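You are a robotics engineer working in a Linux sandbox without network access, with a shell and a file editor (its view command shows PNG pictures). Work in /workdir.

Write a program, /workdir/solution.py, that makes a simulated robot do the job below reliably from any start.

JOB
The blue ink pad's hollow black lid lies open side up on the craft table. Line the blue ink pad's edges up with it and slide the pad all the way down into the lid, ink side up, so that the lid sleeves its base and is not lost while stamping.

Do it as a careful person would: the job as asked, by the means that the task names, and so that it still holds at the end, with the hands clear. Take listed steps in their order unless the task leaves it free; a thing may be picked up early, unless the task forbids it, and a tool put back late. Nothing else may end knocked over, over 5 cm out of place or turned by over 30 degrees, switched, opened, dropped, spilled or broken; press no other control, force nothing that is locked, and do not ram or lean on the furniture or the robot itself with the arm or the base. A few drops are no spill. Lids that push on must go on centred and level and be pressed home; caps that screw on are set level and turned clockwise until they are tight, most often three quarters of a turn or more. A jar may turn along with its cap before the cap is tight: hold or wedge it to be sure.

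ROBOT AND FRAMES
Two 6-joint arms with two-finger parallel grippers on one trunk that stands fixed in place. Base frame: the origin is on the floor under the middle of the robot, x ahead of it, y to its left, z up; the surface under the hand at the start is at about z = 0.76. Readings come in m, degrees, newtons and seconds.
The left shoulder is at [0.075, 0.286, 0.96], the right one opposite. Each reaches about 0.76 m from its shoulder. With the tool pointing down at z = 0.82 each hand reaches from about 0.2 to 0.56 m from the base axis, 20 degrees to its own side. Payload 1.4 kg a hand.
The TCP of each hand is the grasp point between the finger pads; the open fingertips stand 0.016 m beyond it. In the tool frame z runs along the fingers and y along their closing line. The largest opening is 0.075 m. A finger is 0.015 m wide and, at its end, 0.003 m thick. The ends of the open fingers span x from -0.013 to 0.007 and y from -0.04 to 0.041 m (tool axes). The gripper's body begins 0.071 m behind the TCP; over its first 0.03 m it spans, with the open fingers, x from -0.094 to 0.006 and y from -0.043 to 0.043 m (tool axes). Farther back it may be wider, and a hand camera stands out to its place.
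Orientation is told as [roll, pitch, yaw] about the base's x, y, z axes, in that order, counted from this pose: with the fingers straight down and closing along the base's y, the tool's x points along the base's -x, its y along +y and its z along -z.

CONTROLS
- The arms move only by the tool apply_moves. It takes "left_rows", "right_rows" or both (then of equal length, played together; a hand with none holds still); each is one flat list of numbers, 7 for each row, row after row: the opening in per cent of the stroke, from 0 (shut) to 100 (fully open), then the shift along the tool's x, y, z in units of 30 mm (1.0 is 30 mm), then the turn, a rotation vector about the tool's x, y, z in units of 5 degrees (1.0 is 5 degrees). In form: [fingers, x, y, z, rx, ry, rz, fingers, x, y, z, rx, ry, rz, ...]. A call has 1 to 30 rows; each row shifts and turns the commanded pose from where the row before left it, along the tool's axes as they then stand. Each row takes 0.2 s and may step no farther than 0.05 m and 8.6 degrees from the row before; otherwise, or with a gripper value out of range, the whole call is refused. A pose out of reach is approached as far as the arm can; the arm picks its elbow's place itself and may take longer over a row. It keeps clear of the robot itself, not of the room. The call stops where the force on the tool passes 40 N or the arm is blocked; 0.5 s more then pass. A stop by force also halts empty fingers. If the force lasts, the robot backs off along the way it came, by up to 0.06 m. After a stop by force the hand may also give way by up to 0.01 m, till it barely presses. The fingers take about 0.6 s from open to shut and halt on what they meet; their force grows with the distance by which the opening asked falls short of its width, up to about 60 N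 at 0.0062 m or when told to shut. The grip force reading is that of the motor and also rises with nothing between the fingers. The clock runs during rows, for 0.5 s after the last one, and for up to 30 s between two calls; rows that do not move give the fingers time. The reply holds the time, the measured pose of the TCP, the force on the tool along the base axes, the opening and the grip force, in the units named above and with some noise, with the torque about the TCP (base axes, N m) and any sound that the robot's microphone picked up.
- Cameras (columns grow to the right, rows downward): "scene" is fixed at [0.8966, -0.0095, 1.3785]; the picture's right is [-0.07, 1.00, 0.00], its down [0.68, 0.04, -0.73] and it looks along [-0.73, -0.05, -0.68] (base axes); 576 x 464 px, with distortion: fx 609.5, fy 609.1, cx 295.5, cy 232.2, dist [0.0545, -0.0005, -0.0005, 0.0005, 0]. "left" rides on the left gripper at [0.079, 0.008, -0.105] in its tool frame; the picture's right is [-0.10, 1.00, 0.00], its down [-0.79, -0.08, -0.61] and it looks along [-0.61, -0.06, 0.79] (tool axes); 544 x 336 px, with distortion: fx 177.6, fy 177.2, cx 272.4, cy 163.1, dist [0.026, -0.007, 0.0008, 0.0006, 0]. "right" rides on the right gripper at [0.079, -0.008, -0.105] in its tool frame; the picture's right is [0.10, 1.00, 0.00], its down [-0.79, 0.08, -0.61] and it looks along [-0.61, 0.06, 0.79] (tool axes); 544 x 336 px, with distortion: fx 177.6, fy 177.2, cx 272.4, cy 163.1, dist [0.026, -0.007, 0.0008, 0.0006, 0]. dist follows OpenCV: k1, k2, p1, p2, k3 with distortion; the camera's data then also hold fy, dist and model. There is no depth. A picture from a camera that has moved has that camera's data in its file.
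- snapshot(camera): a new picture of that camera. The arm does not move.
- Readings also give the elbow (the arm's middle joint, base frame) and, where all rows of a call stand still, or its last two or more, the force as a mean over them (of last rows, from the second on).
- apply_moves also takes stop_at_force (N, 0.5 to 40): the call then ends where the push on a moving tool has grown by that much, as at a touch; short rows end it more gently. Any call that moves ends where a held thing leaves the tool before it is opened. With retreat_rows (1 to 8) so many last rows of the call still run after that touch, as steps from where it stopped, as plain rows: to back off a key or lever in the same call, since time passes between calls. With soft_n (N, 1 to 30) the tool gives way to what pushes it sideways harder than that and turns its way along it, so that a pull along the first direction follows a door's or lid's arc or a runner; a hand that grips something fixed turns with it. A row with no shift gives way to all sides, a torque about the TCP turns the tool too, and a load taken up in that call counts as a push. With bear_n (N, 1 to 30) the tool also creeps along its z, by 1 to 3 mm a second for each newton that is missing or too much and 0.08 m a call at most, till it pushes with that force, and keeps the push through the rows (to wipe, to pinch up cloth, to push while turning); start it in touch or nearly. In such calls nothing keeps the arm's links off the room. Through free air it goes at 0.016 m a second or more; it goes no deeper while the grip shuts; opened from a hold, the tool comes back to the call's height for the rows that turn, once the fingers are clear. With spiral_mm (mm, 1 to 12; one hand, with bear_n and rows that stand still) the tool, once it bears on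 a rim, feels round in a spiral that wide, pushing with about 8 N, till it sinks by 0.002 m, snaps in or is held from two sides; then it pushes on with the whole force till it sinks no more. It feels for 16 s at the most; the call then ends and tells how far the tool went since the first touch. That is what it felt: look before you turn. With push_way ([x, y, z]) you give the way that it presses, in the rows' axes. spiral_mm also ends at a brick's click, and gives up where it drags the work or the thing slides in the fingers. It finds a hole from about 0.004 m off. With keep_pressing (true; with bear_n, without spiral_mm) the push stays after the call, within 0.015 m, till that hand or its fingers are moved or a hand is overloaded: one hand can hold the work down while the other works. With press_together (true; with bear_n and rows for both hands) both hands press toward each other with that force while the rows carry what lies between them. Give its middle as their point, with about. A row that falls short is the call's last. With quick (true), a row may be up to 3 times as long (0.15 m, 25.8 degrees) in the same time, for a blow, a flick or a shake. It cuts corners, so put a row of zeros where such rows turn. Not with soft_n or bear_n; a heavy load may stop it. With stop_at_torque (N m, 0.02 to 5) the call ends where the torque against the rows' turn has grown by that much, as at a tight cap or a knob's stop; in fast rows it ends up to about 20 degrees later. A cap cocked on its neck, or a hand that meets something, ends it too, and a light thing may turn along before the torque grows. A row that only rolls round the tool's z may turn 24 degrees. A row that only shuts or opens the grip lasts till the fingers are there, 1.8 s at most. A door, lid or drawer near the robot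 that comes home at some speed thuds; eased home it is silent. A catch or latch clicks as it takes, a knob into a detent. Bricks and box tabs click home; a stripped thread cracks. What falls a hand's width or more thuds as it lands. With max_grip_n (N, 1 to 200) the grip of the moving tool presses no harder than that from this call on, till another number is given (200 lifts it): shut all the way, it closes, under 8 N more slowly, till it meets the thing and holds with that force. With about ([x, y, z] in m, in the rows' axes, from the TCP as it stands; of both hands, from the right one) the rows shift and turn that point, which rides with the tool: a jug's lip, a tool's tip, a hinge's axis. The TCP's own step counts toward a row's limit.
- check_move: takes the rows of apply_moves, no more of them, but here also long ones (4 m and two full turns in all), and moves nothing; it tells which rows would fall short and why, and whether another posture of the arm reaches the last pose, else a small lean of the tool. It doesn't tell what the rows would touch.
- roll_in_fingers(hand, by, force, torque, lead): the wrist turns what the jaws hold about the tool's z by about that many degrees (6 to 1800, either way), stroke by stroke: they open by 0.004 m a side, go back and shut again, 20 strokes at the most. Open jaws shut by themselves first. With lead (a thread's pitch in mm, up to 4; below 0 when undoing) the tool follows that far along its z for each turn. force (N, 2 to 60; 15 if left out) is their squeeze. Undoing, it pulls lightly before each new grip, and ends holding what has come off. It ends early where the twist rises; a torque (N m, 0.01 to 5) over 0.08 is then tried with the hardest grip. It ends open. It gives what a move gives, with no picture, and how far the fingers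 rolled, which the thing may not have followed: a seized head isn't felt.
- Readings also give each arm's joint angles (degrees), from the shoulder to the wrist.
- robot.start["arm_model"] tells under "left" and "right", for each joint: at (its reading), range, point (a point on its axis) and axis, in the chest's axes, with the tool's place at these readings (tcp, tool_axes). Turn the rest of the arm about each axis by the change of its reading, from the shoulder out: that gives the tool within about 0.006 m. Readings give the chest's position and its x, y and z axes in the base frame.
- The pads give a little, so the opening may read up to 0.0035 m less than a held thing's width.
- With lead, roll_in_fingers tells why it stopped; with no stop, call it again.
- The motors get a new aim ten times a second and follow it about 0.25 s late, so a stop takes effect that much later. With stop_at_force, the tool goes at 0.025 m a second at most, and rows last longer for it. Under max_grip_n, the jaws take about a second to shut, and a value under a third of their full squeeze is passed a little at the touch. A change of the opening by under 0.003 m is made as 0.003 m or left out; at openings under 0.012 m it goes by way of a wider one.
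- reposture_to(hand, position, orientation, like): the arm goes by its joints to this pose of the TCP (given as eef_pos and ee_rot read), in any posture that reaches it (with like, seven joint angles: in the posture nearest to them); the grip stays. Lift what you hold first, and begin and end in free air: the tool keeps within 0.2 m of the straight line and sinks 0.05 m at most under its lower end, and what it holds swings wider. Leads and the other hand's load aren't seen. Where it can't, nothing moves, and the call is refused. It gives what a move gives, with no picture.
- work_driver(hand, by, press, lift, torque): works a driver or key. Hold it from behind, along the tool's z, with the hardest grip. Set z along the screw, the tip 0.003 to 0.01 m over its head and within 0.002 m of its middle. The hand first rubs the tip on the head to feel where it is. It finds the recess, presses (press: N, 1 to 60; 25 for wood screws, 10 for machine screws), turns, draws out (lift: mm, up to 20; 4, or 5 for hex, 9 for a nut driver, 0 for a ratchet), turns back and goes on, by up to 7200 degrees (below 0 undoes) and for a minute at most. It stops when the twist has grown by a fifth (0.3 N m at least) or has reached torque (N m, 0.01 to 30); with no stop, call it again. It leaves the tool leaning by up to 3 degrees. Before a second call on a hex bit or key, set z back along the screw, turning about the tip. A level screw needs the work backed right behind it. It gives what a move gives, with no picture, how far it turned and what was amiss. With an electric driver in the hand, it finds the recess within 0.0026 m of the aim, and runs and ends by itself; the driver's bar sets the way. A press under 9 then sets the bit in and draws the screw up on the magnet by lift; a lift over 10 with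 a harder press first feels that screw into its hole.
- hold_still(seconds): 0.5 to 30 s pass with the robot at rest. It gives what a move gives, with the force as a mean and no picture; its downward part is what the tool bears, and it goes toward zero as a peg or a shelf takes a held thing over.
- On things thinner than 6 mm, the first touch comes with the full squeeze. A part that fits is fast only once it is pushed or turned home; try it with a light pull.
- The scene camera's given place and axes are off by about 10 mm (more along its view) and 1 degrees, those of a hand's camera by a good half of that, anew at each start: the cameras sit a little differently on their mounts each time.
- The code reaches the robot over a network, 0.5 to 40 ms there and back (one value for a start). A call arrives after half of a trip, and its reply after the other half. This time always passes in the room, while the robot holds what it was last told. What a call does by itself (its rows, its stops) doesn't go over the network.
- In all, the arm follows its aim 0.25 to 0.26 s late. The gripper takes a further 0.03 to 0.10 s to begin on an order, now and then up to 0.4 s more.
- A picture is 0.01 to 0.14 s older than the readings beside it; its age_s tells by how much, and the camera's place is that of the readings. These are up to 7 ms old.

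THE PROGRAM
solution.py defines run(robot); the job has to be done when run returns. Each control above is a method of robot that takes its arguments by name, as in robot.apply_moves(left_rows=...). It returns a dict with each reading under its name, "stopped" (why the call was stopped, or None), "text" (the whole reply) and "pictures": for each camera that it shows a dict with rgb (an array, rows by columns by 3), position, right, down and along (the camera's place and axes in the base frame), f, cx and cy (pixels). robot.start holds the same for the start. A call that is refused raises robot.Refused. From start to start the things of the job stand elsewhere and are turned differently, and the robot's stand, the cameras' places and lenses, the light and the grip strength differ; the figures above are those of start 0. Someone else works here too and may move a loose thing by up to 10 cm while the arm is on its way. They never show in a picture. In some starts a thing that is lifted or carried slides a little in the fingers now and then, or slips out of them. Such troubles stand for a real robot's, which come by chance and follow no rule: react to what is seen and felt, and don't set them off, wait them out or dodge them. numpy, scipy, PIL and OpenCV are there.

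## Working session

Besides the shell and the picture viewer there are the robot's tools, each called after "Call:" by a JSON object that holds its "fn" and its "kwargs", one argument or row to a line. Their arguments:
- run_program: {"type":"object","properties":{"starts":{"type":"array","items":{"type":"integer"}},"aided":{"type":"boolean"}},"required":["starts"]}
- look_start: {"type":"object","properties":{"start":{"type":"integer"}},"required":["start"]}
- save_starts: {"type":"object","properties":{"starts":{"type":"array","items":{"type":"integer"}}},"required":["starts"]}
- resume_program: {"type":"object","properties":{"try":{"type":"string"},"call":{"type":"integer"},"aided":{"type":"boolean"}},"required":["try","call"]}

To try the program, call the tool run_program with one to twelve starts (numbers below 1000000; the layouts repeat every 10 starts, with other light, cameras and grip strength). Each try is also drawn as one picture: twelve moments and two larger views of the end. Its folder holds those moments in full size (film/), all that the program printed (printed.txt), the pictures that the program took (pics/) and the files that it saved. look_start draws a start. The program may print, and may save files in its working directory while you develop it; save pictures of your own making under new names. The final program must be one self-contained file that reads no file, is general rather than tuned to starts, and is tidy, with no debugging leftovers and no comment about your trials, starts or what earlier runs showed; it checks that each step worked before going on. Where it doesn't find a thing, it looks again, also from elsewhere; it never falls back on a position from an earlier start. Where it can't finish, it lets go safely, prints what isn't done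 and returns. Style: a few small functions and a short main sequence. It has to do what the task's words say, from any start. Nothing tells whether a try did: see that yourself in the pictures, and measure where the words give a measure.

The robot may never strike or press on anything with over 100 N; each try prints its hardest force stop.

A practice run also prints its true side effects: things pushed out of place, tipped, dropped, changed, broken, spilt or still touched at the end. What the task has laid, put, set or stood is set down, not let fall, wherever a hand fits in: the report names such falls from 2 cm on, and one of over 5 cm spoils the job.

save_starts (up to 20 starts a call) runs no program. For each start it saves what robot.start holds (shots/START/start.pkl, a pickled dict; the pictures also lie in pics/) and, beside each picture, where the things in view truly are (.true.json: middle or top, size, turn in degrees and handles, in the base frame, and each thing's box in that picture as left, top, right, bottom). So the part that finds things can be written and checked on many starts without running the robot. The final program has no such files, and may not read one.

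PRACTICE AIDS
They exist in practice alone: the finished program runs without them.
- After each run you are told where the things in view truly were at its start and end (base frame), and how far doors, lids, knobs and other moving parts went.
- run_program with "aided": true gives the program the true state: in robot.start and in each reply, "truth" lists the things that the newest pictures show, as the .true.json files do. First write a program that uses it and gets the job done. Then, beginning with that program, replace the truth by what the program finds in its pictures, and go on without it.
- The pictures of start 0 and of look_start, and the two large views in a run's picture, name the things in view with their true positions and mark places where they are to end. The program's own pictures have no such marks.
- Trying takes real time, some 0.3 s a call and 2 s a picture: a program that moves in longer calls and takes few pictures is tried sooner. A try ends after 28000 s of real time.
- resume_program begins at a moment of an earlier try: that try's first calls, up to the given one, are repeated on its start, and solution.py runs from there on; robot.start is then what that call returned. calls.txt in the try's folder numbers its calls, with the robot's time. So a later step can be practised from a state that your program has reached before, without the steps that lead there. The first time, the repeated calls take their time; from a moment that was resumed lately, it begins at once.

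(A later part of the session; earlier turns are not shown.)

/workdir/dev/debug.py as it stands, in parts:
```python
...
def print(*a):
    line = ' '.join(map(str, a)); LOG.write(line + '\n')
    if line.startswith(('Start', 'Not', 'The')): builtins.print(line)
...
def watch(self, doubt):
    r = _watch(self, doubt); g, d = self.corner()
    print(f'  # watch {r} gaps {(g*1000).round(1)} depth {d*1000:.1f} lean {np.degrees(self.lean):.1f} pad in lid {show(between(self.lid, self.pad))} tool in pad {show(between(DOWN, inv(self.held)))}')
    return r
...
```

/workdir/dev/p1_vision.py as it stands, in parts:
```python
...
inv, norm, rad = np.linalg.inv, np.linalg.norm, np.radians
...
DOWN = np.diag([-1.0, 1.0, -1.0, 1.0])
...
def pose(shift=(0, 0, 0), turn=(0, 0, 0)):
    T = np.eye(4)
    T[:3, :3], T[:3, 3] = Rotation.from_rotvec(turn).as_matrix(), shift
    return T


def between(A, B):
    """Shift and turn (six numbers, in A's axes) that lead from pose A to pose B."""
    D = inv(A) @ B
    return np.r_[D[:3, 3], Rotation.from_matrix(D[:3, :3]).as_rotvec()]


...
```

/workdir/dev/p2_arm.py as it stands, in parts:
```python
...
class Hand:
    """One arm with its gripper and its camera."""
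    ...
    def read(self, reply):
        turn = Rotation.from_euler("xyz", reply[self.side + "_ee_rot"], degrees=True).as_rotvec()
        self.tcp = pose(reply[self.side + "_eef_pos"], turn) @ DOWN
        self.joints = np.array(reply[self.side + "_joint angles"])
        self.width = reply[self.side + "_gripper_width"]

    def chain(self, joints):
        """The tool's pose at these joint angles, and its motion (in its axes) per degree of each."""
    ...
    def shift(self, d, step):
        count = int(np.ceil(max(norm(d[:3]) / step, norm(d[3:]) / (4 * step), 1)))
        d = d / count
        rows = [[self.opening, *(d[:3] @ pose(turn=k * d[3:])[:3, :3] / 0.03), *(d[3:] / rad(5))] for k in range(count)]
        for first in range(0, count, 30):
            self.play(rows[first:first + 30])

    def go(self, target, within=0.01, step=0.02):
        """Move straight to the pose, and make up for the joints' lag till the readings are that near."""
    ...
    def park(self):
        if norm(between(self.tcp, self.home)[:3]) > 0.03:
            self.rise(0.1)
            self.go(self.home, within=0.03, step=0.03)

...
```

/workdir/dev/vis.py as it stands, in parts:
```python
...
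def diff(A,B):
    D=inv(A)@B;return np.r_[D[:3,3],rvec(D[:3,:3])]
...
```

Call:
{"fn": "run_program", "kwargs": {
  "starts": [20,21,23,29],
  "aided": true
}}

```text
start 20: the program crashed; ended at 161 s after 184 calls; force stops 1, the hardest at 40 N; side effects: none; picture: runs/007_start20/film.png
truly, at the start (base frame, m): ink pad middle [0.41, -0.113, 0.767], turned -135.0 degrees; ink pad lid middle [0.53, -0.021, 0.765], turned -105.0 degrees; fine paint brush middle [0.492, -0.388, 0.763], turned -41.0 degrees; thin paint brush middle [0.5, -0.408, 0.764], turned -38.0 degrees; medium paint brush middle [0.52, -0.401, 0.765], turned -45.0 degrees; thick paint brush middle [0.494, -0.427, 0.766], turned -30.0 degrees; narrow brush towel middle [0.523, -0.412, 0.76], its own corners [[0.468, -0.304, 0.76], [0.413, -0.362, 0.76], [0.578, -0.52, 0.762], [0.633, -0.463, 0.761]], 100% lying open; practice card middle [0.601, -0.262, 0.76], turned -131.0 degrees; bottom-edge tape strip middle [0.36, -0.53, 0.764], turned -121.0 degrees
truly, at the end (base frame, m): ink pad middle [0.414, -0.108, 0.773], turned -141.0 degrees; ink pad lid middle [0.489, -0.022, 0.765], turned -103.0 degrees; practice card middle [0.601, -0.262, 0.76], turned -131.0 degrees; fine paint brush middle [0.492, -0.388, 0.763], turned -41.0 degrees; flat greeting card middle [0.686, -0.148, 0.76], turned -138.0 degrees; thin paint brush middle [0.5, -0.408, 0.764], turned -38.0 degrees; medium paint brush middle [0.52, -0.401, 0.765], turned -45.0 degrees; narrow brush towel middle [0.523, -0.412, 0.76], its own corners [[0.468, -0.304, 0.76], [0.413, -0.362, 0.76], [0.578, -0.52, 0.762], [0.633, -0.463, 0.761]], 100% lying open; thick paint brush middle [0.494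, -0.427, 0.766], turned -30.0 degrees; left-edge tape strip middle [0.449, -0.521, 0.764], turned 149.0 degrees; sketching pencil middle [0.679, -0.424, 0.763], turned -53.0 degrees; bottom-edge tape strip middle [0.36, -0.53, 0.764], turned -121.0 degrees; soft dusting brush middle [0.814, -0.064, 0.77], turned -43.0 degrees; thanks stamp middle [0.813, -0.262, 0.773], turned -127.0 degrees; white wax crayon middle [0.418, -0.552, 0.768], turned 48.0 degrees; watercolour card middle [0.419, -0.566, 0.764], turned -121.0 degrees
truly, parts that move: mixing flap turns from 0 (shut) to 180 (open) degrees: 180 at the start, 180 to 180 on the way, 180 at the end
Starting over: the edges do not line up.
Starting over: the pad is not between the lid's walls.
Traceback (most recent call last):
  File "solution.py", line 621, in run
    job.sink()
    ~~~~~~~~^^
  File "solution.py", line 589, in sink
    raise Trouble("the pad is not between the lid's walls")
<run_path>.Trouble: the pad is not between the lid's walls

During handling of the above exception, another exception occurred:

Traceback (most recent call last):
  File "solution.py", line 679, in run
    try: _run(Spy(robot))
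         ~~~~^^^^^^^^^^^^
  File "solution.py", line 624, in run
    job.back_off()
    ~~~~~~~~~~~~^^
  File "solution.py", line 604, in back_off
    self.let_go()
    ~~~~~~~~~~~^^
  File "solution.py", line 594, in let_go
    self.hand.grip(100)
    ~~~~~~~~~~~~~~^^^^^
  File "solution.py", line 666, in grip
    _grip(self, o); print('grip', o, self.width, DBG['r'][self.side + '_finger_force'])
    ~~~~~^^^^^^^^^
  File "solution.py", line 325, in grip
    self.play([[opening, 0, 0, 0, 0, 0, 0]] * 3, max_grip_n=SQUEEZE)
    ~~~~~~~~~^^^^^^^^^^^^^^^^^^^^^^^^^^^^^^^^^^^^^^^^^^^^^^^^^^^^^^^
  File "solution.py", line 304, in play
    raise Trouble(f"the {self.side} arm was stopped: {reply['stopped']}")
<run_path>.Trouble: the right arm was stopped: stopped in row 1 (right hand): the force on the tool passed its limit at 40 N (the readings are from after the stop); the commanded pose is now the measured one

start 21: the program ran to its end; ended at 108 s after 131 calls; force stops 0; side effects: none; picture: runs/007_start21/film.png
truly, at the start (base frame, m): ink pad middle [0.445, -0.148, 0.767], turned -135.0 degrees; ink pad lid middle [0.566, -0.057, 0.765], turned -105.0 degrees; fine paint brush middle [0.527, -0.423, 0.763], turned -41.0 degrees; thin paint brush middle [0.535, -0.443, 0.764], turned -38.0 degrees; practice card middle [0.636, -0.297, 0.76], turned -131.0 degrees; medium paint brush middle [0.555, -0.436, 0.765], turned -45.0 degrees; thick paint brush middle [0.529, -0.463, 0.766], turned -30.0 degrees; narrow brush towel middle [0.558, -0.448, 0.76], its own corners [[0.503, -0.34, 0.76], [0.448, -0.397, 0.76], [0.613, -0.556, 0.762], [0.668, -0.498, 0.761]], 100% lying open; bottom-edge tape strip middle [0.396, -0.565, 0.764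], turned -121.0 degrees; left-edge tape strip middle [0.484, -0.556, 0.764], turned 149.0 degrees; flat greeting card middle [0.721, -0.184, 0.76], turned -138.0 degrees; white wax crayon middle [0.453, -0.588, 0.768], turned 48.0 degrees; watercolour card middle [0.455, -0.602, 0.764], turned -121.0 degrees; small craft mat middle [0.456, -0.603, 0.762], turned -121.0 degrees; large craft mat middle [0.446, -0.605, 0.761], turned -133.0 degrees
truly, at the end (base frame, m): ink pad middle [0.541, -0.056, 0.768], turned -103.0 degrees; ink pad lid middle [0.542, -0.055, 0.765], turned -103.0 degrees; bottom-edge tape strip middle [0.396, -0.565, 0.764], turned -121.0 degrees; fine paint brush middle [0.527, -0.423, 0.763], turned -41.0 degrees; white wax crayon middle [0.453, -0.588, 0.768], turned 48.0 degrees; left-edge tape strip middle [0.484, -0.556, 0.764], turned 149.0 degrees; thin paint brush middle [0.535, -0.443, 0.764], turned -38.0 degrees; thick paint brush middle [0.529, -0.463, 0.766], turned -30.0 degrees; large craft mat middle [0.446, -0.605, 0.761], turned -133.0 degrees; watercolour card middle [0.455, -0.602, 0.764], turned -121.0 degrees; mixing flap middle [0.21, -0.664, 0.771], turned to 180.0 degrees (shut 0.0, open 180.0); small craft mat middle [0.456, -0.603, 0.762], turned -121.0 degrees; medium paint brush middle [0.555, -0.436, 0.765], turned -45.0 degrees; crimson paint pan middle [0.276, -0.676, 0.766], turned -146.0 degrees; narrow brush towel middle [0.558, -0.448, 0.76], its own corners [[0.503, -0.34, 0.76], [0.448, -0.397, 0.76], [0.613, -0.556, 0.762], [0.668, -0.498, 0.761]], 100% lying open; dark violet paint pan middle [0.258, -0.688, 0.766], turned -146.0 degrees
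truly, parts that move: mixing flap turns from 0 (shut) to 180 (open) degrees: 180 at the start, 180 to 180 on the way, 180 at the end
The pad is seated in its lid.

start 23: the program crashed; ended at 194 s after 225 calls; force stops 0; side effects: none; picture: runs/007_start23/film.png
truly, at the start (base frame, m): ink pad middle [0.41, -0.042, 0.767], turned -135.0 degrees; ink pad lid middle [0.53, 0.05, 0.765], turned -105.0 degrees; fine paint brush middle [0.492, -0.317, 0.763], turned -41.0 degrees; thin paint brush middle [0.5, -0.337, 0.764], turned -38.0 degrees; medium paint brush middle [0.52, -0.33, 0.765], turned -45.0 degrees; thick paint brush middle [0.494, -0.357, 0.766], turned -30.0 degrees; practice card middle [0.601, -0.191, 0.76], turned -131.0 degrees; narrow brush towel middle [0.523, -0.342, 0.76], its own corners [[0.468, -0.234, 0.76], [0.413, -0.291, 0.76], [0.578, -0.45, 0.762], [0.633, -0.392, 0.761]], 100% lying open; bottom-edge tape strip middle [0.36, -0.459, 0.764], turned -121.0 degrees; left-edge tape strip middle [0.449, -0.45, 0.764], turned 149.0 degrees; white wax crayon middle [0.418, -0.482, 0.768], turned 48.0 degrees; watercolour card middle [0.419, -0.496, 0.764], turned -121.0 degrees; large craft mat middle [0.41, -0.499, 0.761], turned -133.0 degrees; small craft mat middle [0.421, -0.497, 0.762], turned -121.0 degrees; flat greeting card middle [0.686, -0.078, 0.76], turned -138.0 degrees
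truly, at the end (base frame, m): ink pad middle [0.428, -0.027, 0.774], turned -131.0 degrees; ink pad lid middle [0.49, 0.039, 0.765], turned -104.0 degrees; bottom-edge tape strip middle [0.36, -0.459, 0.764], turned -121.0 degrees; practice card middle [0.601, -0.191, 0.76], turned -131.0 degrees; white wax crayon middle [0.418, -0.482, 0.768], turned 48.0 degrees; flat greeting card middle [0.686, -0.078, 0.76], turned -138.0 degrees; large craft mat middle [0.41, -0.499, 0.761], turned -133.0 degrees; crimson paint pan middle [0.24, -0.57, 0.766], turned -146.0 degrees; watercolour card middle [0.419, -0.496, 0.764], turned -121.0 degrees; small craft mat middle [0.421, -0.497, 0.762], turned -121.0 degrees; left-edge tape strip middle [0.449, -0.45, 0.764], turned 149.0 degrees; mixing flap middle [0.175, -0.558, 0.771], turned to 180.0 degrees (shut 0.0, open 180.0); right-edge tape strip middle [0.392, -0.543, 0.764], turned 149.0 degrees; dark violet paint pan middle [0.223, -0.582, 0.766], turned -146.0 degrees; fine paint brush middle [0.492, -0.317, 0.763], turned -41.0 degrees; teal paint pan middle [0.259, -0.6, 0.766], turned -146.0 degrees
truly, parts that move: mixing flap turns from 0 (shut) to 180 (open) degrees: 180 at the start, 180 to 180 on the way, 180 at the end
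Starting over: the edges do not line up.
Starting over: the lid is not to be seen.
Traceback (most recent call last):
  File "solution.py", line 620, in run
    job.line_up()
    ~~~~~~~~~~~^^
  File "solution.py", line 582, in line_up
    self.draw(np.array(gaps), DIP)
    ~~~~~~~~~^^^^^^^^^^^^^^^^^^^^^
  File "solution.py", line 561, in draw
    if not self.watch(spread(2, 0.7, 0.25, 1)):
           ~~~~~~~~~~^^^^^^^^^^^^^^^^^^^^^^^^^
  File "solution.py", line 670, in watch
    r = _watch(self, doubt); g, d = self.corner()
  File "solution.py", line 521, in watch
    raise Trouble("the lid is not to be seen")
<run_path>.Trouble: the lid is not to be seen

During handling of the above exception, another exception occurred:

Traceback (most recent call last):
  File "solution.py", line 679, in run
    try: _run(Spy(robot))
         ~~~~^^^^^^^^^^^^
  File "solution.py", line 624, in run
    job.back_off()
    ~~~~~~~~~~~~^^
  File "solution.py", line 602, in back_off
    hand.go(place, 0.003, step=0.006)
    ~~~~~~~^^^^^^^^^^^^^^^^^^^^^^^^^^
  File "solution.py", line 661, in go
    try: _go(self, target, *a, **k)
         ~~~^^^^^^^^^^^^^^^^^^^^^^^
  File "solution.py", line 316, in go
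    self.shift(between(self.tcp, target), step)
    ~~~~~~~~~~^^^^^^^^^^^^^^^^^^^^^^^^^^^^^^^^^
  File "solution.py", line 311, in shift
    self.play(rows[first:first + 30])
    ~~~~~~~~~^^^^^^^^^^^^^^^^^^^^^^^^
  File "solution.py", line 304, in play
    raise Trouble(f"the {self.side} arm was stopped: {reply['stopped']}")
<run_path>.Trouble: the left arm was stopped: stopped in row 22 (left hand): the held thing left the tool; the commanded pose is now the measured one

start 29: the program ran to its end; ended at 89 s after 63 calls; force stops 0; side effects: none; picture: runs/007_start29/film.png
truly, at the start (base frame, m): ink pad middle [0.516, 0.064, 0.767], turned -135.0 degrees; ink pad lid middle [0.636, 0.156, 0.765], turned -105.0 degrees; bottom-edge tape strip middle [0.466, -0.353, 0.764], turned -121.0 degrees; fine paint brush middle [0.598, -0.211, 0.763], turned -41.0 degrees; thin paint brush middle [0.606, -0.231, 0.764], turned -38.0 degrees
truly, at the end (base frame, m): ink pad middle [0.573, 0.169, 0.773], turned -105.0 degrees; ink pad lid middle [0.637, 0.156, 0.765], turned -105.0 degrees; mixing flap middle [0.281, -0.452, 0.771], turned to 180.0 degrees (shut 0.0, open 180.0); dark violet paint pan middle [0.329, -0.476, 0.766], turned -146.0 degrees; crimson paint pan middle [0.346, -0.464, 0.766], turned -146.0 degrees; orange pan of yellow paint middle [0.313, -0.486, 0.766], turned -146.0 degrees; pink paint pan middle [0.295, -0.499, 0.766], turned -146.0 degrees; dark indigo paint pan middle [0.281, -0.508, 0.766], turned -146.0 degrees; watercolour tin middle [0.317, -0.505, 0.766], turned -146.0 degrees; brown paint pan middle [0.268, -0.517, 0.766], turned -146.0 degrees; ochre paint pan middle [0.349, -0.505, 0.766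], turned -146.0 degrees; teal paint pan middle [0.365, -0.494, 0.766], turned -146.0 degrees; blue paint pan middle [0.334, -0.515, 0.766], turned -146.0 degrees; olive pan of lemon paint middle [0.319, -0.525, 0.766], turned -146.0 degrees; red paint pan middle [0.305, -0.534, 0.766], turned -146.0 degrees; dark green paint pan middle [0.289, -0.545, 0.766], turned -146.0 degrees
truly, parts that move: mixing flap turns from 0 (shut) to 180 (open) degrees: 180 at the start, 180 to 180 on the way, 180 at the end
Starting over: the left arm was stopped: stopped in row 13 (left hand): the held thing left the tool; the commanded pose is now the measured one.
Starting over: the pad or the lid is out of reach.
Starting over: the pad or the lid is out of reach.
Starting over: the pad or the lid is out of reach.
Starting over: the pad or the lid is out of reach.
Starting over: the pad or the lid is out of reach.
Starting over: the pad or the lid is out of reach.
Starting over: the pad or the lid is out of reach.
Starting over: the pad or the lid is out of reach.
Starting over: the pad or the lid is out of reach.
Starting over: the pad or the lid is out of reach.
Starting over: the pad or the lid is out of reach.
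Not done: the pad is not seated in its lid.
```

```bash
cd /workdir && cat > dev/lg.py <<'E'
"""compact log: lg.py run [from] [to]"""
import sys,re,numpy as np
L=open(f'/workdir/runs/{sys.argv[1]}/log.txt').read().splitlines();a=int(sys.argv[2]) if len(sys.argv)>2 else 0;b=int(sys.argv[3]) if len(sys.argv)>3 else 1e9
n=0;tr=''
for l in L:
    m=re.match(r' *#(\d+)',l)
    if m:n=int(m[1])
    if not a<=n<=b:continue
    if ' snap ' in l:
        q=re.findall(r'\[([-\d., ]+)\] yaw ([-\d.]+) tilt (\d+) z \[([\d.]+)',l);tr=''
        if len(q)==2:
            p,d=[np.array(eval(x[0])) for x in q];y=np.radians(float(q[1][1])+180);r=(p-d)*1000
            tr=f'TRUE d({r[0]*np.cos(y)+r[1]*np.sin(y):.0f},{-r[0]*np.sin(y)+r[1]*np.cos(y):.0f}) low {float(q[0][3])*1000-760:.0f} t{q[0][2]} dy{float(q[0][1])-float(q[1][1]):.0f} lid{(d[:2]*1000).round().astype(int)}'
    elif '# watch' in l: print(n,re.sub(r' +',' ',l[10:]).replace('[ ','[').replace('pad in lid','P').replace('tool in pad','H')[:150],tr)
    elif l.startswith('#'):
        if '-g' in sys.argv: print(re.sub(r' +',' ',l))
    elif l.startswith('    fit'):
        if '-f' in sys.argv: print(n,re.sub(r' +',' ',l))
    else: print(n,l[:160],tr if l.startswith('inside') else '')
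E
python3 dev/lg.py 007_start20; echo; python3 dev/lg.py 007_start21
```

```text
3 choose right [ 416.3 -119.3  760. ] [ 0.  0. 46.] [532.4 -25.4 760. ] [ 0.   0.  75.6] -20.0 
7 inside False [-119.8   89.1    0. ] [ -0.   -0.  -29.6] t 12.8 TRUE d(-120,92) low 0 t0 dy-30 lid[530 -21]
21 grip 0 0.0671 27.7 
27 True gaps [2.2 -94.2] depth -12.4 lean 0.0 P [1. 95.1 23.1] [-1.2 0.4 -0.3] H [5.9 -0.1 -19.7] [0. -19.9 0.1] TRUE d(1,94) low 20 t1 dy0 lid[530 -21]
30 True gaps [8.4 -57.7] depth -10.0 lean 5.0 P [7.2 59.2 26.1] [-4.8 -3.2 0.2] H [5.9 0.3 -20.2] [0. -19.8 -0. ] TRUE d(7,59) low 20 t5 dy1 lid[530 -21]
32 True gaps [6.5 -23.2] depth -7.8 lean 5.0 P [5.1 24.4 24.3] [-5.3 -3.2 -0.1] H [6.1 0.3 -19.9] [-0. -19.8 -0.1] TRUE d(5,25) low 18 t6 dy0 lid[530 -21]
34 True gaps [4. -5.6] depth -6.8 lean 5.0 P [2.8 7.1 22.7] [-5.1 -2.7 0.1] H [6.2 0.1 -20. ] [-0.1 -19.8 -0.1] TRUE d(2,8) low 17 t5 dy0 lid[530 -21]
36 True gaps [3.9 2.7] depth -2.7 lean 5.0 P [2.5 -1.5 19. ] [-5.2 -3.1 -0.2] H [5.9 0.1 -19.6] [-0.1 -19.8 -0.1] TRUE d(2,-0) low 13 t6 dy0 lid[530 -21]
38 True gaps [3.7 2.4] depth -0.1 lean 5.0 P [2.4 -1.1 16.2] [-4.9 -3. -0.1] H [6.2 -0.2 -20. ] [-0.1 -19.7 -0. ] TRUE d(2,-0) low 10 t5 dy0 lid[530 -21]
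45 True gaps [2.6 4.4] depth 4.8 lean 5.0 P [1.4 -2.9 11.4] [-4.9 -3.1 0.1] H [5.9 0. -20.1] [-0.1 -19.8 -0.1] TRUE d(1,-3) low 6 t5 dy0 lid[530 -21]
55 True gaps [3.6 3.1] depth 4.5 lean 5.0 P [2.3 -1.8 11.8] [-5. -3.2 -0. ] H [6.1 -0.1 -20.2] [-0.1 -19.8 -0.1] TRUE d(2,-1) low 6 t5 dy0 lid[526 -23]
63 True gaps [4.7 3. ] depth 3.1 lean 5.0 P [3.3 -1.9 13.2] [-5.3 -3. -0.2] H [5.9 -0.1 -19.7] [-0.1 -19.8 -0.1] TRUE d(3,-1) low 7 t6 dy0 lid[522 -22]
66 True gaps [3.4 0.6] depth 3.8 lean 5.0 P [2.2 0.6 12.1] [-4.9 -2.8 -0.1] H [6.1 0.4 -19.6] [-0.1 -19.8 -0.1] TRUE d(2,1) low 7 t5 dy0 lid[522 -22]
71 True gaps [1.6 2.7] depth 2.7 lean 5.0 P [0.2 -1.5 13.7] [-5.1 -3.2 -0.2] H [5.7 0. -20. ] [-0.1 -19.8 -0.1] TRUE d(-1,-0) low 8 t6 dy0 lid[518 -21]
76 True gaps [1.4 1.3] depth 3.3 lean 5.0 P [0. -0.1 13. ] [-5.1 -3.1 -0.2] H [5.8 0.1 -20. ] [-0.1 -19.8 -0.2] TRUE d(-0,1) low 7 t6 dy0 lid[517 -23]
76 Starting over: the edges do not line up. 
83 grip 100 0.075 0.0 
86 choose right [ 411.6 -113.2  760. ] [ 0.   0.  47.6] [513.4 -18.1 760. ] [ 0.   0.  78.5] -20.0 
88 inside False [-113.5   80.7   -0. ] [  0.   -0.  -30.9] t 81.0 TRUE d(-113,81) low 0 t0 dy-31 lid[517 -23]
101 grip 0 0.0671 27.9 
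107 True gaps [3.4 -91.2] depth -14.4 lean 0.0 P [2.4 92.4 25.9] [-1. -0.6 0.1] H [5.1 -0.2 -21.3] [-0.2 -19.8 0.2] TRUE d(3,92) low 24 t1 dy0 lid[517 -23]
111 True gaps [5.5 -57.2] depth -8.1 lean 5.0 P [4.4 58.7 23.8] [-4.7 -2.8 0.2] H [5.4 0.1 -21.4] [-0.2 -19.7 0. ] TRUE d(4,59) low 18 t5 dy0 lid[517 -23]
114 True gaps [6.3 -24.3] depth -8.6 lean 5.0 P [5.1 25.7 25. ] [-5.3 -3.1 0.1] H [5.3 -0.1 -21.4] [-0.3 -19.7 0. ] TRUE d(5,27) low 19 t6 dy0 lid[517 -23]
117 True gaps [5.1 -6.5] depth -5.7 lean 5.0 P [4. 8. 21.5] [-4.5 -3. 0.2] H [5.7 -0.1 -21.6] [-0.3 -19.7 0. ] TRUE d(3,9) low 16 t5 dy0 lid[517 -23]
119 True gaps [4.2 3.4] depth -4.5 lean 5.0 P [3. -2. 20.7] [-4.9 -3.1 0.1] H [5.6 -0.1 -21.5] [-0.4 -19.7 -0. ] TRUE d(2,-0) low 15 t5 dy0 lid[517 -23]
121 True gaps [2.9 2.8] depth 0.2 lean 5.0 P [1.7 -1.5 15.5] [-4.6 -2.8 0. ] H [5.3 0.2 -21.4] [-0.3 -19.7 0.1] TRUE d(1,-1) low 10 t5 dy0 lid[517 -23]
124 True gaps [4.2 4.4] depth 3.8 lean 5.0 P [2.9 -3.1 12.5] [-5.1 -3.2 -0. ] H [5.8 0.1 -21.6] [-0.3 -19.8 -0. ] TRUE d(2,-1) low 6 t6 dy0 lid[517 -23]
135 True gaps [3. 2.6] depth 4.4 lean 5.0 P [2. -0.8 12.1] [-5.1 -3.3 0.5] H [5.6 0.4 -21.5] [-0.3 -19.7 -0.1] TRUE d(1,0) low 6 t6 dy1 lid[514 -22]
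140 True gaps [2.5 0.4] depth 4.2 lean 5.0 P [1.2 0.9 11.9] [-5. -3. -0.1] H [5.9 -0. -21.5] [-0.3 -19.7 0. ] TRUE d(1,1) low 6 t5 dy1 lid[511 -22]
144 True gaps [0.5 0.6] depth 3.2 lean 5.0 P [-0.8 0.6 13. ] [-4.9 -3.1 -0.2] H [5.8 0.1 -21.2] [-0.3 -19.6 0.1] TRUE d(-1,1) low 7 t5 dy0 lid[507 -22]
153 True gaps [-0.6 1.9] depth 0.1 lean 5.0 P [-1.8 -1. 10.8] [-5. 2.7 -0.2] H [6. -0.1 -20.9] [-0.2 -22.5 0. ] TRUE d(-2,-0) low 5 t6 dy0 lid[507 -22]
157 True gaps [-0.5 0.7] depth 0.4 lean 5.0 P [-1.7 0.2 10. ] [-4.7 3. -0.2] H [7.2 0.4 -21. ] [0.2 -25.9 -0.1] TRUE d(-2,0) low 4 t6 dy0 lid[506 -22]
163 True gaps [-0.4 0.1] depth 0.5 lean 2.4 P [-1.8 0.6 8.7] [-1.8 2.5 -0.4] H [7.8 0.1 -20.6] [0.6 -28.3 -0.1] TRUE d(-2,1) low 5 t3 dy0 lid[504 -21]
168 True gaps [-0.4 0.2] depth 0.1 lean 0.0 P [-1.5 0.8 8.2] [0. 2.2 -0.1] H [8. 0.3 -20.4] [0.8 -30.6 -0.2] TRUE d(-1,2) low 5 t3 dy0 lid[504 -21]
170 True gaps [-0.3 0.3] depth -0.3 lean 0.0 P [-1.5 0.7 7.8] [0.5 2.8 -0.1] H [9. 0.3 -20. ] [0.8 -33.5 -0.2] TRUE d(-1,1) low 4 t4 dy0 lid[504 -20]
170 inside False [-1.5  0.7  7.8] [ 0.5  2.8 -0.1] t 142.1 TRUE d(-1,1) low 4 t4 dy0 lid[504 -20]
170 Starting over: the pad is not between the lid's walls. 

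3 choose right [ 452.2 -152.4  760. ] [ 0.   0.  44.4] [573.5 -61.2 760. ] [ 0.   0.  74.8] -29.999999999999996 
7 inside False [-119.7   93.3    0. ] [ -0.   -0.  -30.4] t 12.7 TRUE d(-119,93) low 0 t0 dy-30 lid[566 -57]
27 grip 0 0.0669 28.8 
33 True gaps [1.2 -81.3] depth -12.4 lean 0.0 P [0.1 82.3 22.9] [-1.1 0.5 -0. ] H [8.5 -0.1 -19.8] [-0.2 -29.8 0.3] TRUE d(1,82) low 21 t1 dy0 lid[566 -57]
36 True gaps [4.2 -57. ] depth -10.4 lean 5.0 P [3.1 58.6 26.3] [-5. -2.8 0.3] H [8.2 -0.1 -20.1] [-0.3 -29.8 0.3] TRUE d(4,58) low 20 t5 dy1 lid[566 -57]
39 True gaps [4.4 -23.8] depth -8.6 lean 5.0 P [3.1 25.2 24.8] [-5. -3.2 -0. ] H [8.6 0.2 -20.1] [-0.3 -29.8 0.3] TRUE d(3,26) low 19 t6 dy0 lid[566 -57]
41 True gaps [4.2 -4.8] depth -6.2 lean 5.0 P [2.9 6.1 22.5] [-5. -3.2 -0.1] H [8.3 -0. -19.8] [-0.4 -29.7 0.3] TRUE d(3,7) low 17 t6 dy0 lid[566 -57]
43 True gaps [3. 4.9] depth -2.7 lean 5.0 P [1.9 -3.4 18.8] [-5. -2.9 0.2] H [8.4 0.1 -19.9] [-0.3 -29.7 0.3] TRUE d(3,-2) low 13 t6 dy1 lid[566 -57]
46 True gaps [2.4 4.2] depth 0.4 lean 5.0 P [1.2 -2.7 15.6] [-4.9 -2.9 0.2] H [8.3 -0.1 -20.1] [-0.3 -29.7 0.3] TRUE d(1,-2) low 10 t5 dy1 lid[566 -57]
51 True gaps [2.6 4.1] depth 3.0 lean 5.0 P [1.4 -2.7 12.8] [-4.8 -2.7 0.1] H [8.6 0.2 -20.3] [-0.2 -29.8 0.4] TRUE d(2,-1) low 7 t5 dy1 lid[566 -57]
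64 True gaps [3.1 3.3] depth 5.4 lean 5.0 P [2. -1.8 10.8] [-5.1 -3.1 0.2] H [8.7 -0. -20. ] [-0.3 -29.9 0.3] TRUE d(2,-1) low 5 t6 dy0 lid[561 -57]
72 True gaps [4.7 2.3] depth 5.0 lean 5.0 P [3.3 -1.3 11.2] [-5. -3. -0.4] H [8.5 0.2 -20.1] [-0.3 -29.9 0.4] TRUE d(3,-1) low 5 t6 dy0 lid[555 -56]
76 True gaps [2.9 0.3] depth 2.7 lean 5.0 P [1.6 1. 13.3] [-4.9 -2.9 -0.1] H [8.5 -0.1 -19.9] [-0.3 -29.9 0.3] TRUE d(2,1) low 8 t5 dy0 lid[553 -56]
90 True gaps [0.5 2. ] depth 4.2 lean 5.0 P [-0.8 -0.8 11.8] [-5. -2.9 -0.1] H [8.1 0.1 -19.9] [-0.3 -29.9 0.2] TRUE d(-0,1) low 6 t6 dy0 lid[551 -56]
97 True gaps [1.1 0.8] depth 2.9 lean 5.0 P [-0. 0.6 13.1] [-4.8 -3.1 0.1] H [8.4 0.2 -19.9] [-0.3 -29.9 0.3] TRUE d(1,1) low 7 t5 dy0 lid[549 -57]
104 True gaps [0.8 1.1] depth 2.6 lean 5.0 P [-0.4 -0.1 10.6] [-4.8 0.1 -0.2] H [8.8 0.1 -20. ] [-0.2 -29.8 0.3] TRUE d(0,0) low 8 t5 dy0 lid[547 -57]
108 True gaps [0.8 1.4] depth 2.5 lean 2.4 P [-0.3 -0.3 9. ] [-2. 0.1 -0. ] H [8.6 -0.1 -20.1] [-0.2 -29.9 0.2] TRUE d(0,0) low 8 t2 dy0 lid[543 -55]
117 True gaps [-0.1 0.2] depth 2.6 lean 2.4 P [-1.3 0.8 8.2] [-1.7 0.6 -0.2] H [8.7 0.1 -19.9] [-0.2 -29.8 0.2] TRUE d(-0,2) low 7 t2 dy0 lid[540 -57]
120 True gaps [-0.3 0.1] depth 3.0 lean 0.0 P [-1.4 0.9 7.6] [-0.3 -0. -0.1] H [8.5 0. -20.1] [-0.3 -29.8 0.2] TRUE d(-1,1) low 7 t0 dy0 lid[540 -56]
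122 True gaps [-0.2 0.1] depth 3.0 lean 0.0 P [-1.4 0.9 7.6] [-0.2 -0.1 -0.1] H [8.7 -0.1 -19.8] [-0.3 -29.9 0.2] TRUE d(-1,1) low 7 t0 dy0 lid[541 -55]
122 inside True [-1.4  0.9  7.6] [-0.2 -0.1 -0.1] t 94.0 TRUE d(-1,1) low 7 t0 dy0 lid[541 -55]
122 grip 100 0.0749 0.1 
126 choose right [544.8 -50.4 760. ] [ 0.   0.  76.8] [542.3 -49.8 760. ] [ 0.   0.  76.6] -20.0 
129 inside True [-0.7 -0.   2.1] [ 0.2 -0.1  0.2] t 103.0 TRUE d(-1,1) low 1 t0 dy0 lid[542 -55]
131 The pad is seated in its lid. 
```

```bash
cd /workdir/dev && python3 lg.py 007_start20 169 200 -g | cut -c1-200; cat > exp1.py <<'E'


def run(robot):
    rng = np.random.default_rng(int(robot.start['left_eef_pos'][0]*1e4)); out = []
    hands = [Hand(robot, s) for s in ('left', 'right')]
    for h in hands: h.park()
    for h, P in zip(hands, (pose([0.52, 0.07, 0.83], [0, 0, rad(75)]) @ DOWN, pose([0.53, -0.02, 0.83], [0, 0, rad(75)]) @ DOWN @ pose(turn=[0, rad(-25), 0]))):
        h.go(P, 0.003)
        q0 = h.joints.copy(); q = q0.copy(); dirs = np.ones(7); rec = []
        for k in range(130):
            flip = rng.random(7) < np.where((q - q0) * dirs > 1.5, 0.6, 0.12)
            dirs = np.where(flip, -dirs, dirs)
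            dq = dirs * np.where(flip, rng.uniform(0.3, 2.0, 7), rng.choice([0, .1, .2, .3, .5, .8], 7)); dq[2] = 0
            d = between(h.chain(q)[0], h.chain(q + dq)[0]); q = q + dq
            h.shift(d, 0.05 if k < 65 else 0.002)
            rec.append((q.copy(), h.joints.copy(), h.tcp.copy()))
        out.append((h.side, h.model, h.chest, rec)); h.park()
    import pickle; pickle.dump(out, open('fr.pkl', 'wb'))
E
cat p1_vision.py p2_arm.py exp1.py > ../solution.py
```

```text
#169 t 142.1 go right [ 0.5017 -0.0274 0.7858] x1 err [-0.6 -0.4 -1. ] [-0.4 -0. 0.2] F [3.1, 0.9, 6.7] w 0.0671 elbow 74.9
170 True gaps [-0.3 0.3] depth -0.3 lean 0.0 P [-1.5 0.7 7.8] [0.5 2.8 -0.1] H [9. 0.3 -20. ] [0.8 -33.5 -0.2] TRUE d(-1,1) low 4 t4 dy0 lid[504 -20]
170 inside False [-1.5  0.7  7.8] [ 0.5  2.8 -0.1] t 142.1 TRUE d(-1,1) low 4 t4 dy0 lid[504 -20]
170 Starting over: the pad is not between the lid's walls. 
#173 t 146.4 go right [ 0.5021 -0.0275 0.8069] x3 err [-0.7 1.7 -1.7] [-0.7 -0. 0.3] F [10.0, 4.4, -3.0] w 0.0671 elbow 72.9
#175 t 152.2 go right [ 0.4056 -0.12 0.8004] x2 err [ 1.6 1.6 -0. ] [ 0. -0.1 -0.1] F [3.3, 1.8, -1.8] w 0.0671 elbow 126.6
#183 t 160.1 go right [ 0.4054 -0.1199 0.7784] x8 err [-4.3 -1.6 0.3] [ 0.3 -0.7 -0.4] F [0.1, 0.3, 6.6] w 0.0671 elbow 126.8
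```

Call:
{"fn": "run_program", "kwargs": {
  "starts": [20,23,32],
  "aided": true
}}

```text
start 20: the program ran to its end; ended at 335 s after 272 calls; force stops 0; side effects: none; picture: runs/008_start20/film.png
truly, at the start (base frame, m): ink pad middle [0.41, -0.113, 0.767], turned -135.0 degrees; ink pad lid middle [0.53, -0.021, 0.765], turned -105.0 degrees; fine paint brush middle [0.492, -0.388, 0.763], turned -41.0 degrees; thin paint brush middle [0.5, -0.408, 0.764], turned -38.0 degrees; medium paint brush middle [0.52, -0.401, 0.765], turned -45.0 degrees; thick paint brush middle [0.494, -0.427, 0.766], turned -30.0 degrees; narrow brush towel middle [0.523, -0.412, 0.76], its own corners [[0.468, -0.304, 0.76], [0.413, -0.362, 0.76], [0.578, -0.52, 0.762], [0.633, -0.463, 0.761]], 100% lying open; practice card middle [0.601, -0.262, 0.76], turned -131.0 degrees; bottom-edge tape strip middle [0.36, -0.53, 0.764], turned -121.0 degrees
truly, at the end (base frame, m): ink pad middle [0.41, -0.113, 0.767], turned -135.0 degrees; ink pad lid middle [0.553, -0.076, 0.765], turned -103.0 degrees; bottom-edge tape strip middle [0.36, -0.53, 0.764], turned -121.0 degrees; white wax crayon middle [0.418, -0.552, 0.768], turned 48.0 degrees; left-edge tape strip middle [0.449, -0.521, 0.764], turned 149.0 degrees; fine paint brush middle [0.492, -0.388, 0.763], turned -41.0 degrees; large craft mat middle [0.41, -0.57, 0.761], turned -133.0 degrees; watercolour card middle [0.419, -0.566, 0.764], turned -121.0 degrees; small craft mat middle [0.421, -0.568, 0.762], turned -121.0 degrees; thick paint brush middle [0.494, -0.427, 0.766], turned -30.0 degrees; thin paint brush middle [0.5, -0.408, 0.764], turned -38.0 degrees; crimson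 paint pan middle [0.24, -0.641, 0.766], turned -146.0 degrees; right-edge tape strip middle [0.392, -0.614, 0.764], turned 149.0 degrees; medium paint brush middle [0.52, -0.401, 0.765], turned -45.0 degrees; mixing flap middle [0.174, -0.629, 0.771], turned to 180.0 degrees (shut 0.0, open 180.0); narrow brush towel middle [0.523, -0.412, 0.76], its own corners [[0.468, -0.304, 0.76], [0.413, -0.362, 0.76], [0.578, -0.52, 0.762], [0.633, -0.463, 0.761]], 100% lying open
truly, parts that move: mixing flap turns from 0 (shut) to 180 (open) degrees: 180 at the start, 180 to 180 on the way, 180 at the end

start 23: the program ran to its end; ended at 335 s after 270 calls; force stops 0; side effects: none; picture: runs/008_start23/film.png
truly, at the start (base frame, m): ink pad middle [0.41, -0.042, 0.767], turned -135.0 degrees; ink pad lid middle [0.53, 0.05, 0.765], turned -105.0 degrees; fine paint brush middle [0.492, -0.317, 0.763], turned -41.0 degrees; thin paint brush middle [0.5, -0.337, 0.764], turned -38.0 degrees; medium paint brush middle [0.52, -0.33, 0.765], turned -45.0 degrees; thick paint brush middle [0.494, -0.357, 0.766], turned -30.0 degrees; practice card middle [0.601, -0.191, 0.76], turned -131.0 degrees; narrow brush towel middle [0.523, -0.342, 0.76], its own corners [[0.468, -0.234, 0.76], [0.413, -0.291, 0.76], [0.578, -0.45, 0.762], [0.633, -0.392, 0.761]], 100% lying open; bottom-edge tape strip middle [0.36, -0.459, 0.764], turned -121.0 degrees; left-edge tape strip middle [0.449, -0.45, 0.764], turned 149.0 degrees; white wax crayon middle [0.418, -0.482, 0.768], turned 48.0 degrees; watercolour card middle [0.419, -0.496, 0.764], turned -121.0 degrees; large craft mat middle [0.41, -0.499, 0.761], turned -133.0 degrees; small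 craft mat middle [0.421, -0.497, 0.762], turned -121.0 degrees; flat greeting card middle [0.686, -0.078, 0.76], turned -138.0 degrees
truly, at the end (base frame, m): ink pad middle [0.369, 0.016, 0.767], turned -134.0 degrees; ink pad lid middle [0.53, 0.05, 0.765], turned -105.0 degrees; bottom-edge tape strip middle [0.36, -0.459, 0.764], turned -121.0 degrees; white wax crayon middle [0.418, -0.482, 0.768], turned 48.0 degrees; large craft mat middle [0.41, -0.499, 0.761], turned -133.0 degrees; watercolour card middle [0.419, -0.496, 0.764], turned -121.0 degrees; crimson paint pan middle [0.24, -0.57, 0.766], turned -146.0 degrees; small craft mat middle [0.421, -0.497, 0.762], turned -121.0 degrees; left-edge tape strip middle [0.449, -0.45, 0.764], turned 149.0 degrees; right-edge tape strip middle [0.392, -0.543, 0.764], turned 149.0 degrees; mixing flap middle [0.175, -0.558, 0.771], turned to 180.0 degrees (shut 0.0, open 180.0); dark violet paint pan middle [0.223, -0.582, 0.766], turned -146.0 degrees; teal paint pan middle [0.259, -0.6, 0.766], turned -146.0 degrees; orange pan of yellow paint middle [0.207, -0.592, 0.766], turned -146.0 degrees; ochre paint pan middle [0.242, -0.611, 0.766], turned -146.0 degrees; pink paint pan middle [0.189, -0.605, 0.766], turned -146.0 degrees
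truly, parts that move: mixing flap turns from 0 (shut) to 180 (open) degrees: 180 at the start, 180 to 180 on the way, 180 at the end

start 32: the program ran to its end; ended at 325 s after 272 calls; force stops 0; side effects: none; picture: runs/008_start32/film.png
truly, at the start (base frame, m): ink pad middle [0.41, 0.028, 0.767], turned -135.0 degrees; ink pad lid middle [0.53, 0.12, 0.765], turned -105.0 degrees; fine paint brush middle [0.492, -0.246, 0.763], turned -41.0 degrees; thin paint brush middle [0.5, -0.267, 0.764], turned -38.0 degrees; medium paint brush middle [0.52, -0.259, 0.765], turned -45.0 degrees; thick paint brush middle [0.494, -0.286, 0.766], turned -30.0 degrees; narrow brush towel middle [0.523, -0.271, 0.76], its own corners [[0.468, -0.163, 0.76], [0.413, -0.22, 0.76], [0.578, -0.379, 0.762], [0.633, -0.322, 0.761]], 100% lying open; bottom-edge tape strip middle [0.36, -0.388, 0.764], turned -121.0 degrees; practice card middle [0.601, -0.12, 0.76], turned -131.0 degrees; left-edge tape strip middle [0.449, -0.379, 0.764], turned 149.0 degrees; white wax crayon middle [0.418, -0.411, 0.768], turned 48.0 degrees; flat greeting card middle [0.686, -0.007, 0.76], turned -138.0 degrees; watercolour card middle [0.419, -0.425, 0.764], turned -121.0 degrees; large craft mat middle [0.41, -0.428, 0.761], turned -133.0 degrees; small craft mat middle [0.421, -0.427, 0.762], turned -121.0 degrees
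truly, at the end (base frame, m): ink pad middle [0.41, 0.028, 0.767], turned -135.0 degrees; ink pad lid middle [0.554, 0.165, 0.765], turned -108.0 degrees; bottom-edge tape strip middle [0.36, -0.388, 0.764], turned -121.0 degrees; crimson paint pan middle [0.24, -0.499, 0.766], turned -146.0 degrees; dark violet paint pan middle [0.223, -0.511, 0.766], turned -146.0 degrees; mixing flap middle [0.174, -0.487, 0.771], turned to 180.0 degrees (shut 0.0, open 180.0); white wax crayon middle [0.418, -0.411, 0.768], turned 48.0 degrees; teal paint pan middle [0.259, -0.529, 0.766], turned -146.0 degrees; right-edge tape strip middle [0.392, -0.472, 0.764], turned 149.0 degrees; large craft mat middle [0.41, -0.428, 0.761], turned -133.0 degrees; orange pan of yellow paint middle [0.207, -0.522, 0.766], turned -146.0 degrees; watercolour card middle [0.419, -0.425, 0.764], turned -121.0 degrees; ochre paint pan middle [0.242, -0.54, 0.766], turned -146.0 degrees; small craft mat middle [0.421, -0.427, 0.762], turned -121.0 degrees; blue paint pan middle [0.228, -0.55, 0.766], turned -146.0 degrees; watercolour tin middle [0.211, -0.541, 0.766], turned -146.0 degrees
truly, parts that move: mixing flap turns from 0 (shut) to 180 (open) degrees: 180 at the start, 180 to 180 on the way, 180 at the end
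```

```bash
cd /workdir && cat > dev/fr.py <<'E'
import pickle,numpy as np,cv2
np.set_printoptions(suppress=True,linewidth=220,precision=2)
from scipy.optimize import minimize
rows=[]
for s in(20,23,32):
  for side,m,ch,rec in pickle.load(open(f'runs/008_start{s}/fr.pkl','rb')):
    C=np.array([r[0] for r in rec]);M=np.array([r[1] for r in rec]);o=f'{s} {side} q {M[0]}\n';ims=[]
    for j in(0,1,3,4,5,6):
        off=C[:,j]-M[:,j];dm=np.diff(M[:,j]);dc=np.diff(C[:,j]);off1=off[1:]
        up=(dm>0.15)&(dc>0);dn=(dm<-0.15)&(dc<0)
        o+=f'   j{j}: width {np.median(off1[up])-np.median(off1[dn]):.2f} sd {off1[up].std():.2f} {off1[dn].std():.2f} full range {np.ptp(off):.2f}'
        k=np.arange(len(dm))<64
        o+=f' | fast {np.median(off1[up&k])-np.median(off1[dn&k]):.2f} sd {off1[up&k].std():.2f} slow {np.median(off1[up&~k])-np.median(off1[dn&~k]):.2f} sd {off1[up&~k].std():.2f}\n'
        im=np.full((240,260,3),255,np.uint8);pre=C[1:,j]-M[:-1,j];c0=np.median(off)
        for a,b,kk in zip(pre-c0,dm,k): cv2.circle(im,(int(130+a*60),int(120-b*60)),2,(0,0,255) if kk else (255,0,0),-1)
        cv2.line(im,(0,120),(260,120),(0,0,0));cv2.line(im,(130,0),(130,240),(0,0,0));ims.append(im)
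    rows.append(np.hstack(ims));print(o)
cv2.imwrite('v.png',np.vstack(rows[:4]))
E
python3 dev/fr.py
```

```text
20 left q [21.8 63.2  0.  42.3 73.3 90.  96.9]
   j0: width 0.38 sd 0.08 0.10 full range 0.70 | fast 0.33 sd 0.07 slow 0.35 sd 0.07
   j1: width 1.17 sd 0.36 0.34 full range 2.75 | fast 1.16 sd 0.34 slow 1.24 sd 0.38
   j3: width 0.19 sd 0.50 0.50 full range 2.88 | fast 0.24 sd 0.43 slow -0.12 sd 0.54
   j4: width 0.28 sd 0.35 0.40 full range 1.87 | fast 0.31 sd 0.33 slow 0.49 sd 0.34
   j5: width 0.55 sd 0.11 0.14 full range 1.09 | fast 0.55 sd 0.11 slow 0.58 sd 0.11
   j6: width 0.47 sd 0.17 0.14 full range 1.19 | fast 0.60 sd 0.13 slow 0.37 sd 0.16

20 right q [ 28.5  62.    0.   46.8  53.8  72.2 -43.6]
   j0: width 0.37 sd 0.07 0.09 full range 0.72 | fast 0.41 sd 0.08 slow 0.34 sd 0.07
   j1: width 1.37 sd 0.29 0.34 full range 2.86 | fast 1.50 sd 0.36 slow 1.32 sd 0.18
   j3: width -0.17 sd 0.41 0.38 full range 2.27 | fast -0.04 sd 0.39 slow -0.29 sd 0.39
   j4: width -0.01 sd 0.31 0.40 full range 2.14 | fast 0.30 sd 0.39 slow -0.15 sd 0.18
   j5: width 0.49 sd 0.17 0.11 full range 1.10 | fast 0.50 sd 0.16 slow 0.49 sd 0.17
   j6: width 0.47 sd 0.16 0.17 full range 1.28 | fast 0.54 sd 0.15 slow 0.47 sd 0.16

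23 left q [22.3 63.1  0.  41.7 74.8 90.  97.4]
   j0: width 0.39 sd 0.12 0.11 full range 0.90 | fast 0.41 sd 0.13 slow 0.34 sd 0.12
   j1: width 1.20 sd 0.42 0.32 full range 2.86 | fast 1.31 sd 0.37 slow 1.00 sd 0.46
   j3: width -0.31 sd 0.60 0.70 full range 3.57 | fast -0.15 sd 0.67 slow -0.62 sd 0.50
   j4: width -0.05 sd 0.42 0.42 full range 2.21 | fast 0.16 sd 0.36 slow -0.23 sd 0.41
   j5: width 0.61 sd 0.17 0.12 full range 1.26 | fast 0.55 sd 0.12 slow 0.69 sd 0.17
   j6: width 0.49 sd 0.19 0.15 full range 1.16 | fast 0.43 sd 0.17 slow 0.45 sd 0.17

23 right q [ 28.8  62.9   0.   44.8  55.6  71.9 -43.9]
   j0: width 0.46 sd 0.12 0.16 full range 1.05 | fast 0.48 sd 0.08 slow 0.32 sd 0.13
   j1: width 1.00 sd 0.42 0.36 full range 2.37 | fast 1.15 sd 0.21 slow 0.82 sd 0.40
   j3: width -0.10 sd 0.50 0.76 full range 4.79 | fast 0.22 sd 0.55 slow -0.48 sd 0.46
   j4: width 0.18 sd 0.50 0.42 full range 3.12 | fast 0.37 sd 0.40 slow 0.22 sd 0.47
   j5: width 0.60 sd 0.15 0.15 full range 1.44 | fast 0.68 sd 0.14 slow 0.55 sd 0.15
   j6: width 0.51 sd 0.17 0.20 full range 1.35 | fast 0.50 sd 0.15 slow 0.47 sd 0.15

32 left q [21.8 63.   0.  43.1 73.7 89.9 96.8]
   j0: width 0.36 sd 0.11 0.09 full range 0.88 | fast 0.33 sd 0.11 slow 0.33 sd 0.10
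   j1: width 1.39 sd 0.47 0.33 full range 3.26 | fast 1.60 sd 0.29 slow 1.10 sd 0.42
   j3: width 0.16 sd 0.75 0.81 full range 3.65 | fast 0.20 sd 0.56 slow -0.19 sd 0.68
   j4: width 0.39 sd 0.50 0.49 full range 2.59 | fast 0.34 sd 0.26 slow -0.12 sd 0.49
   j5: width 0.52 sd 0.14 0.14 full range 1.33 | fast 0.52 sd 0.14 slow 0.49 sd 0.13
   j6: width 0.50 sd 0.15 0.16 full range 1.07 | fast 0.49 sd 0.13 slow 0.49 sd 0.16

32 right q [ 28.8  61.    0.   46.7  55.   72.8 -43.3]
   j0: width 0.50 sd 0.10 0.11 full range 0.96 | fast 0.49 sd 0.10 slow 0.42 sd 0.09
   j1: width 1.35 sd 0.23 0.23 full range 2.34 | fast 1.36 sd 0.23 slow 1.35 sd 0.22
   j3: width -0.26 sd 0.52 0.43 full range 2.77 | fast 0.12 sd 0.42 slow -0.67 sd 0.42
   j4: width 0.09 sd 0.46 0.30 full range 1.85 | fast 0.06 sd 0.39 slow 0.14 sd 0.48
   j5: width 0.41 sd 0.15 0.16 full range 1.39 | fast 0.40 sd 0.12 slow 0.46 sd 0.17
   j6: width 0.35 sd 0.16 0.17 full range 1.21 | fast 0.32 sd 0.16 slow 0.40 sd 0.14
```

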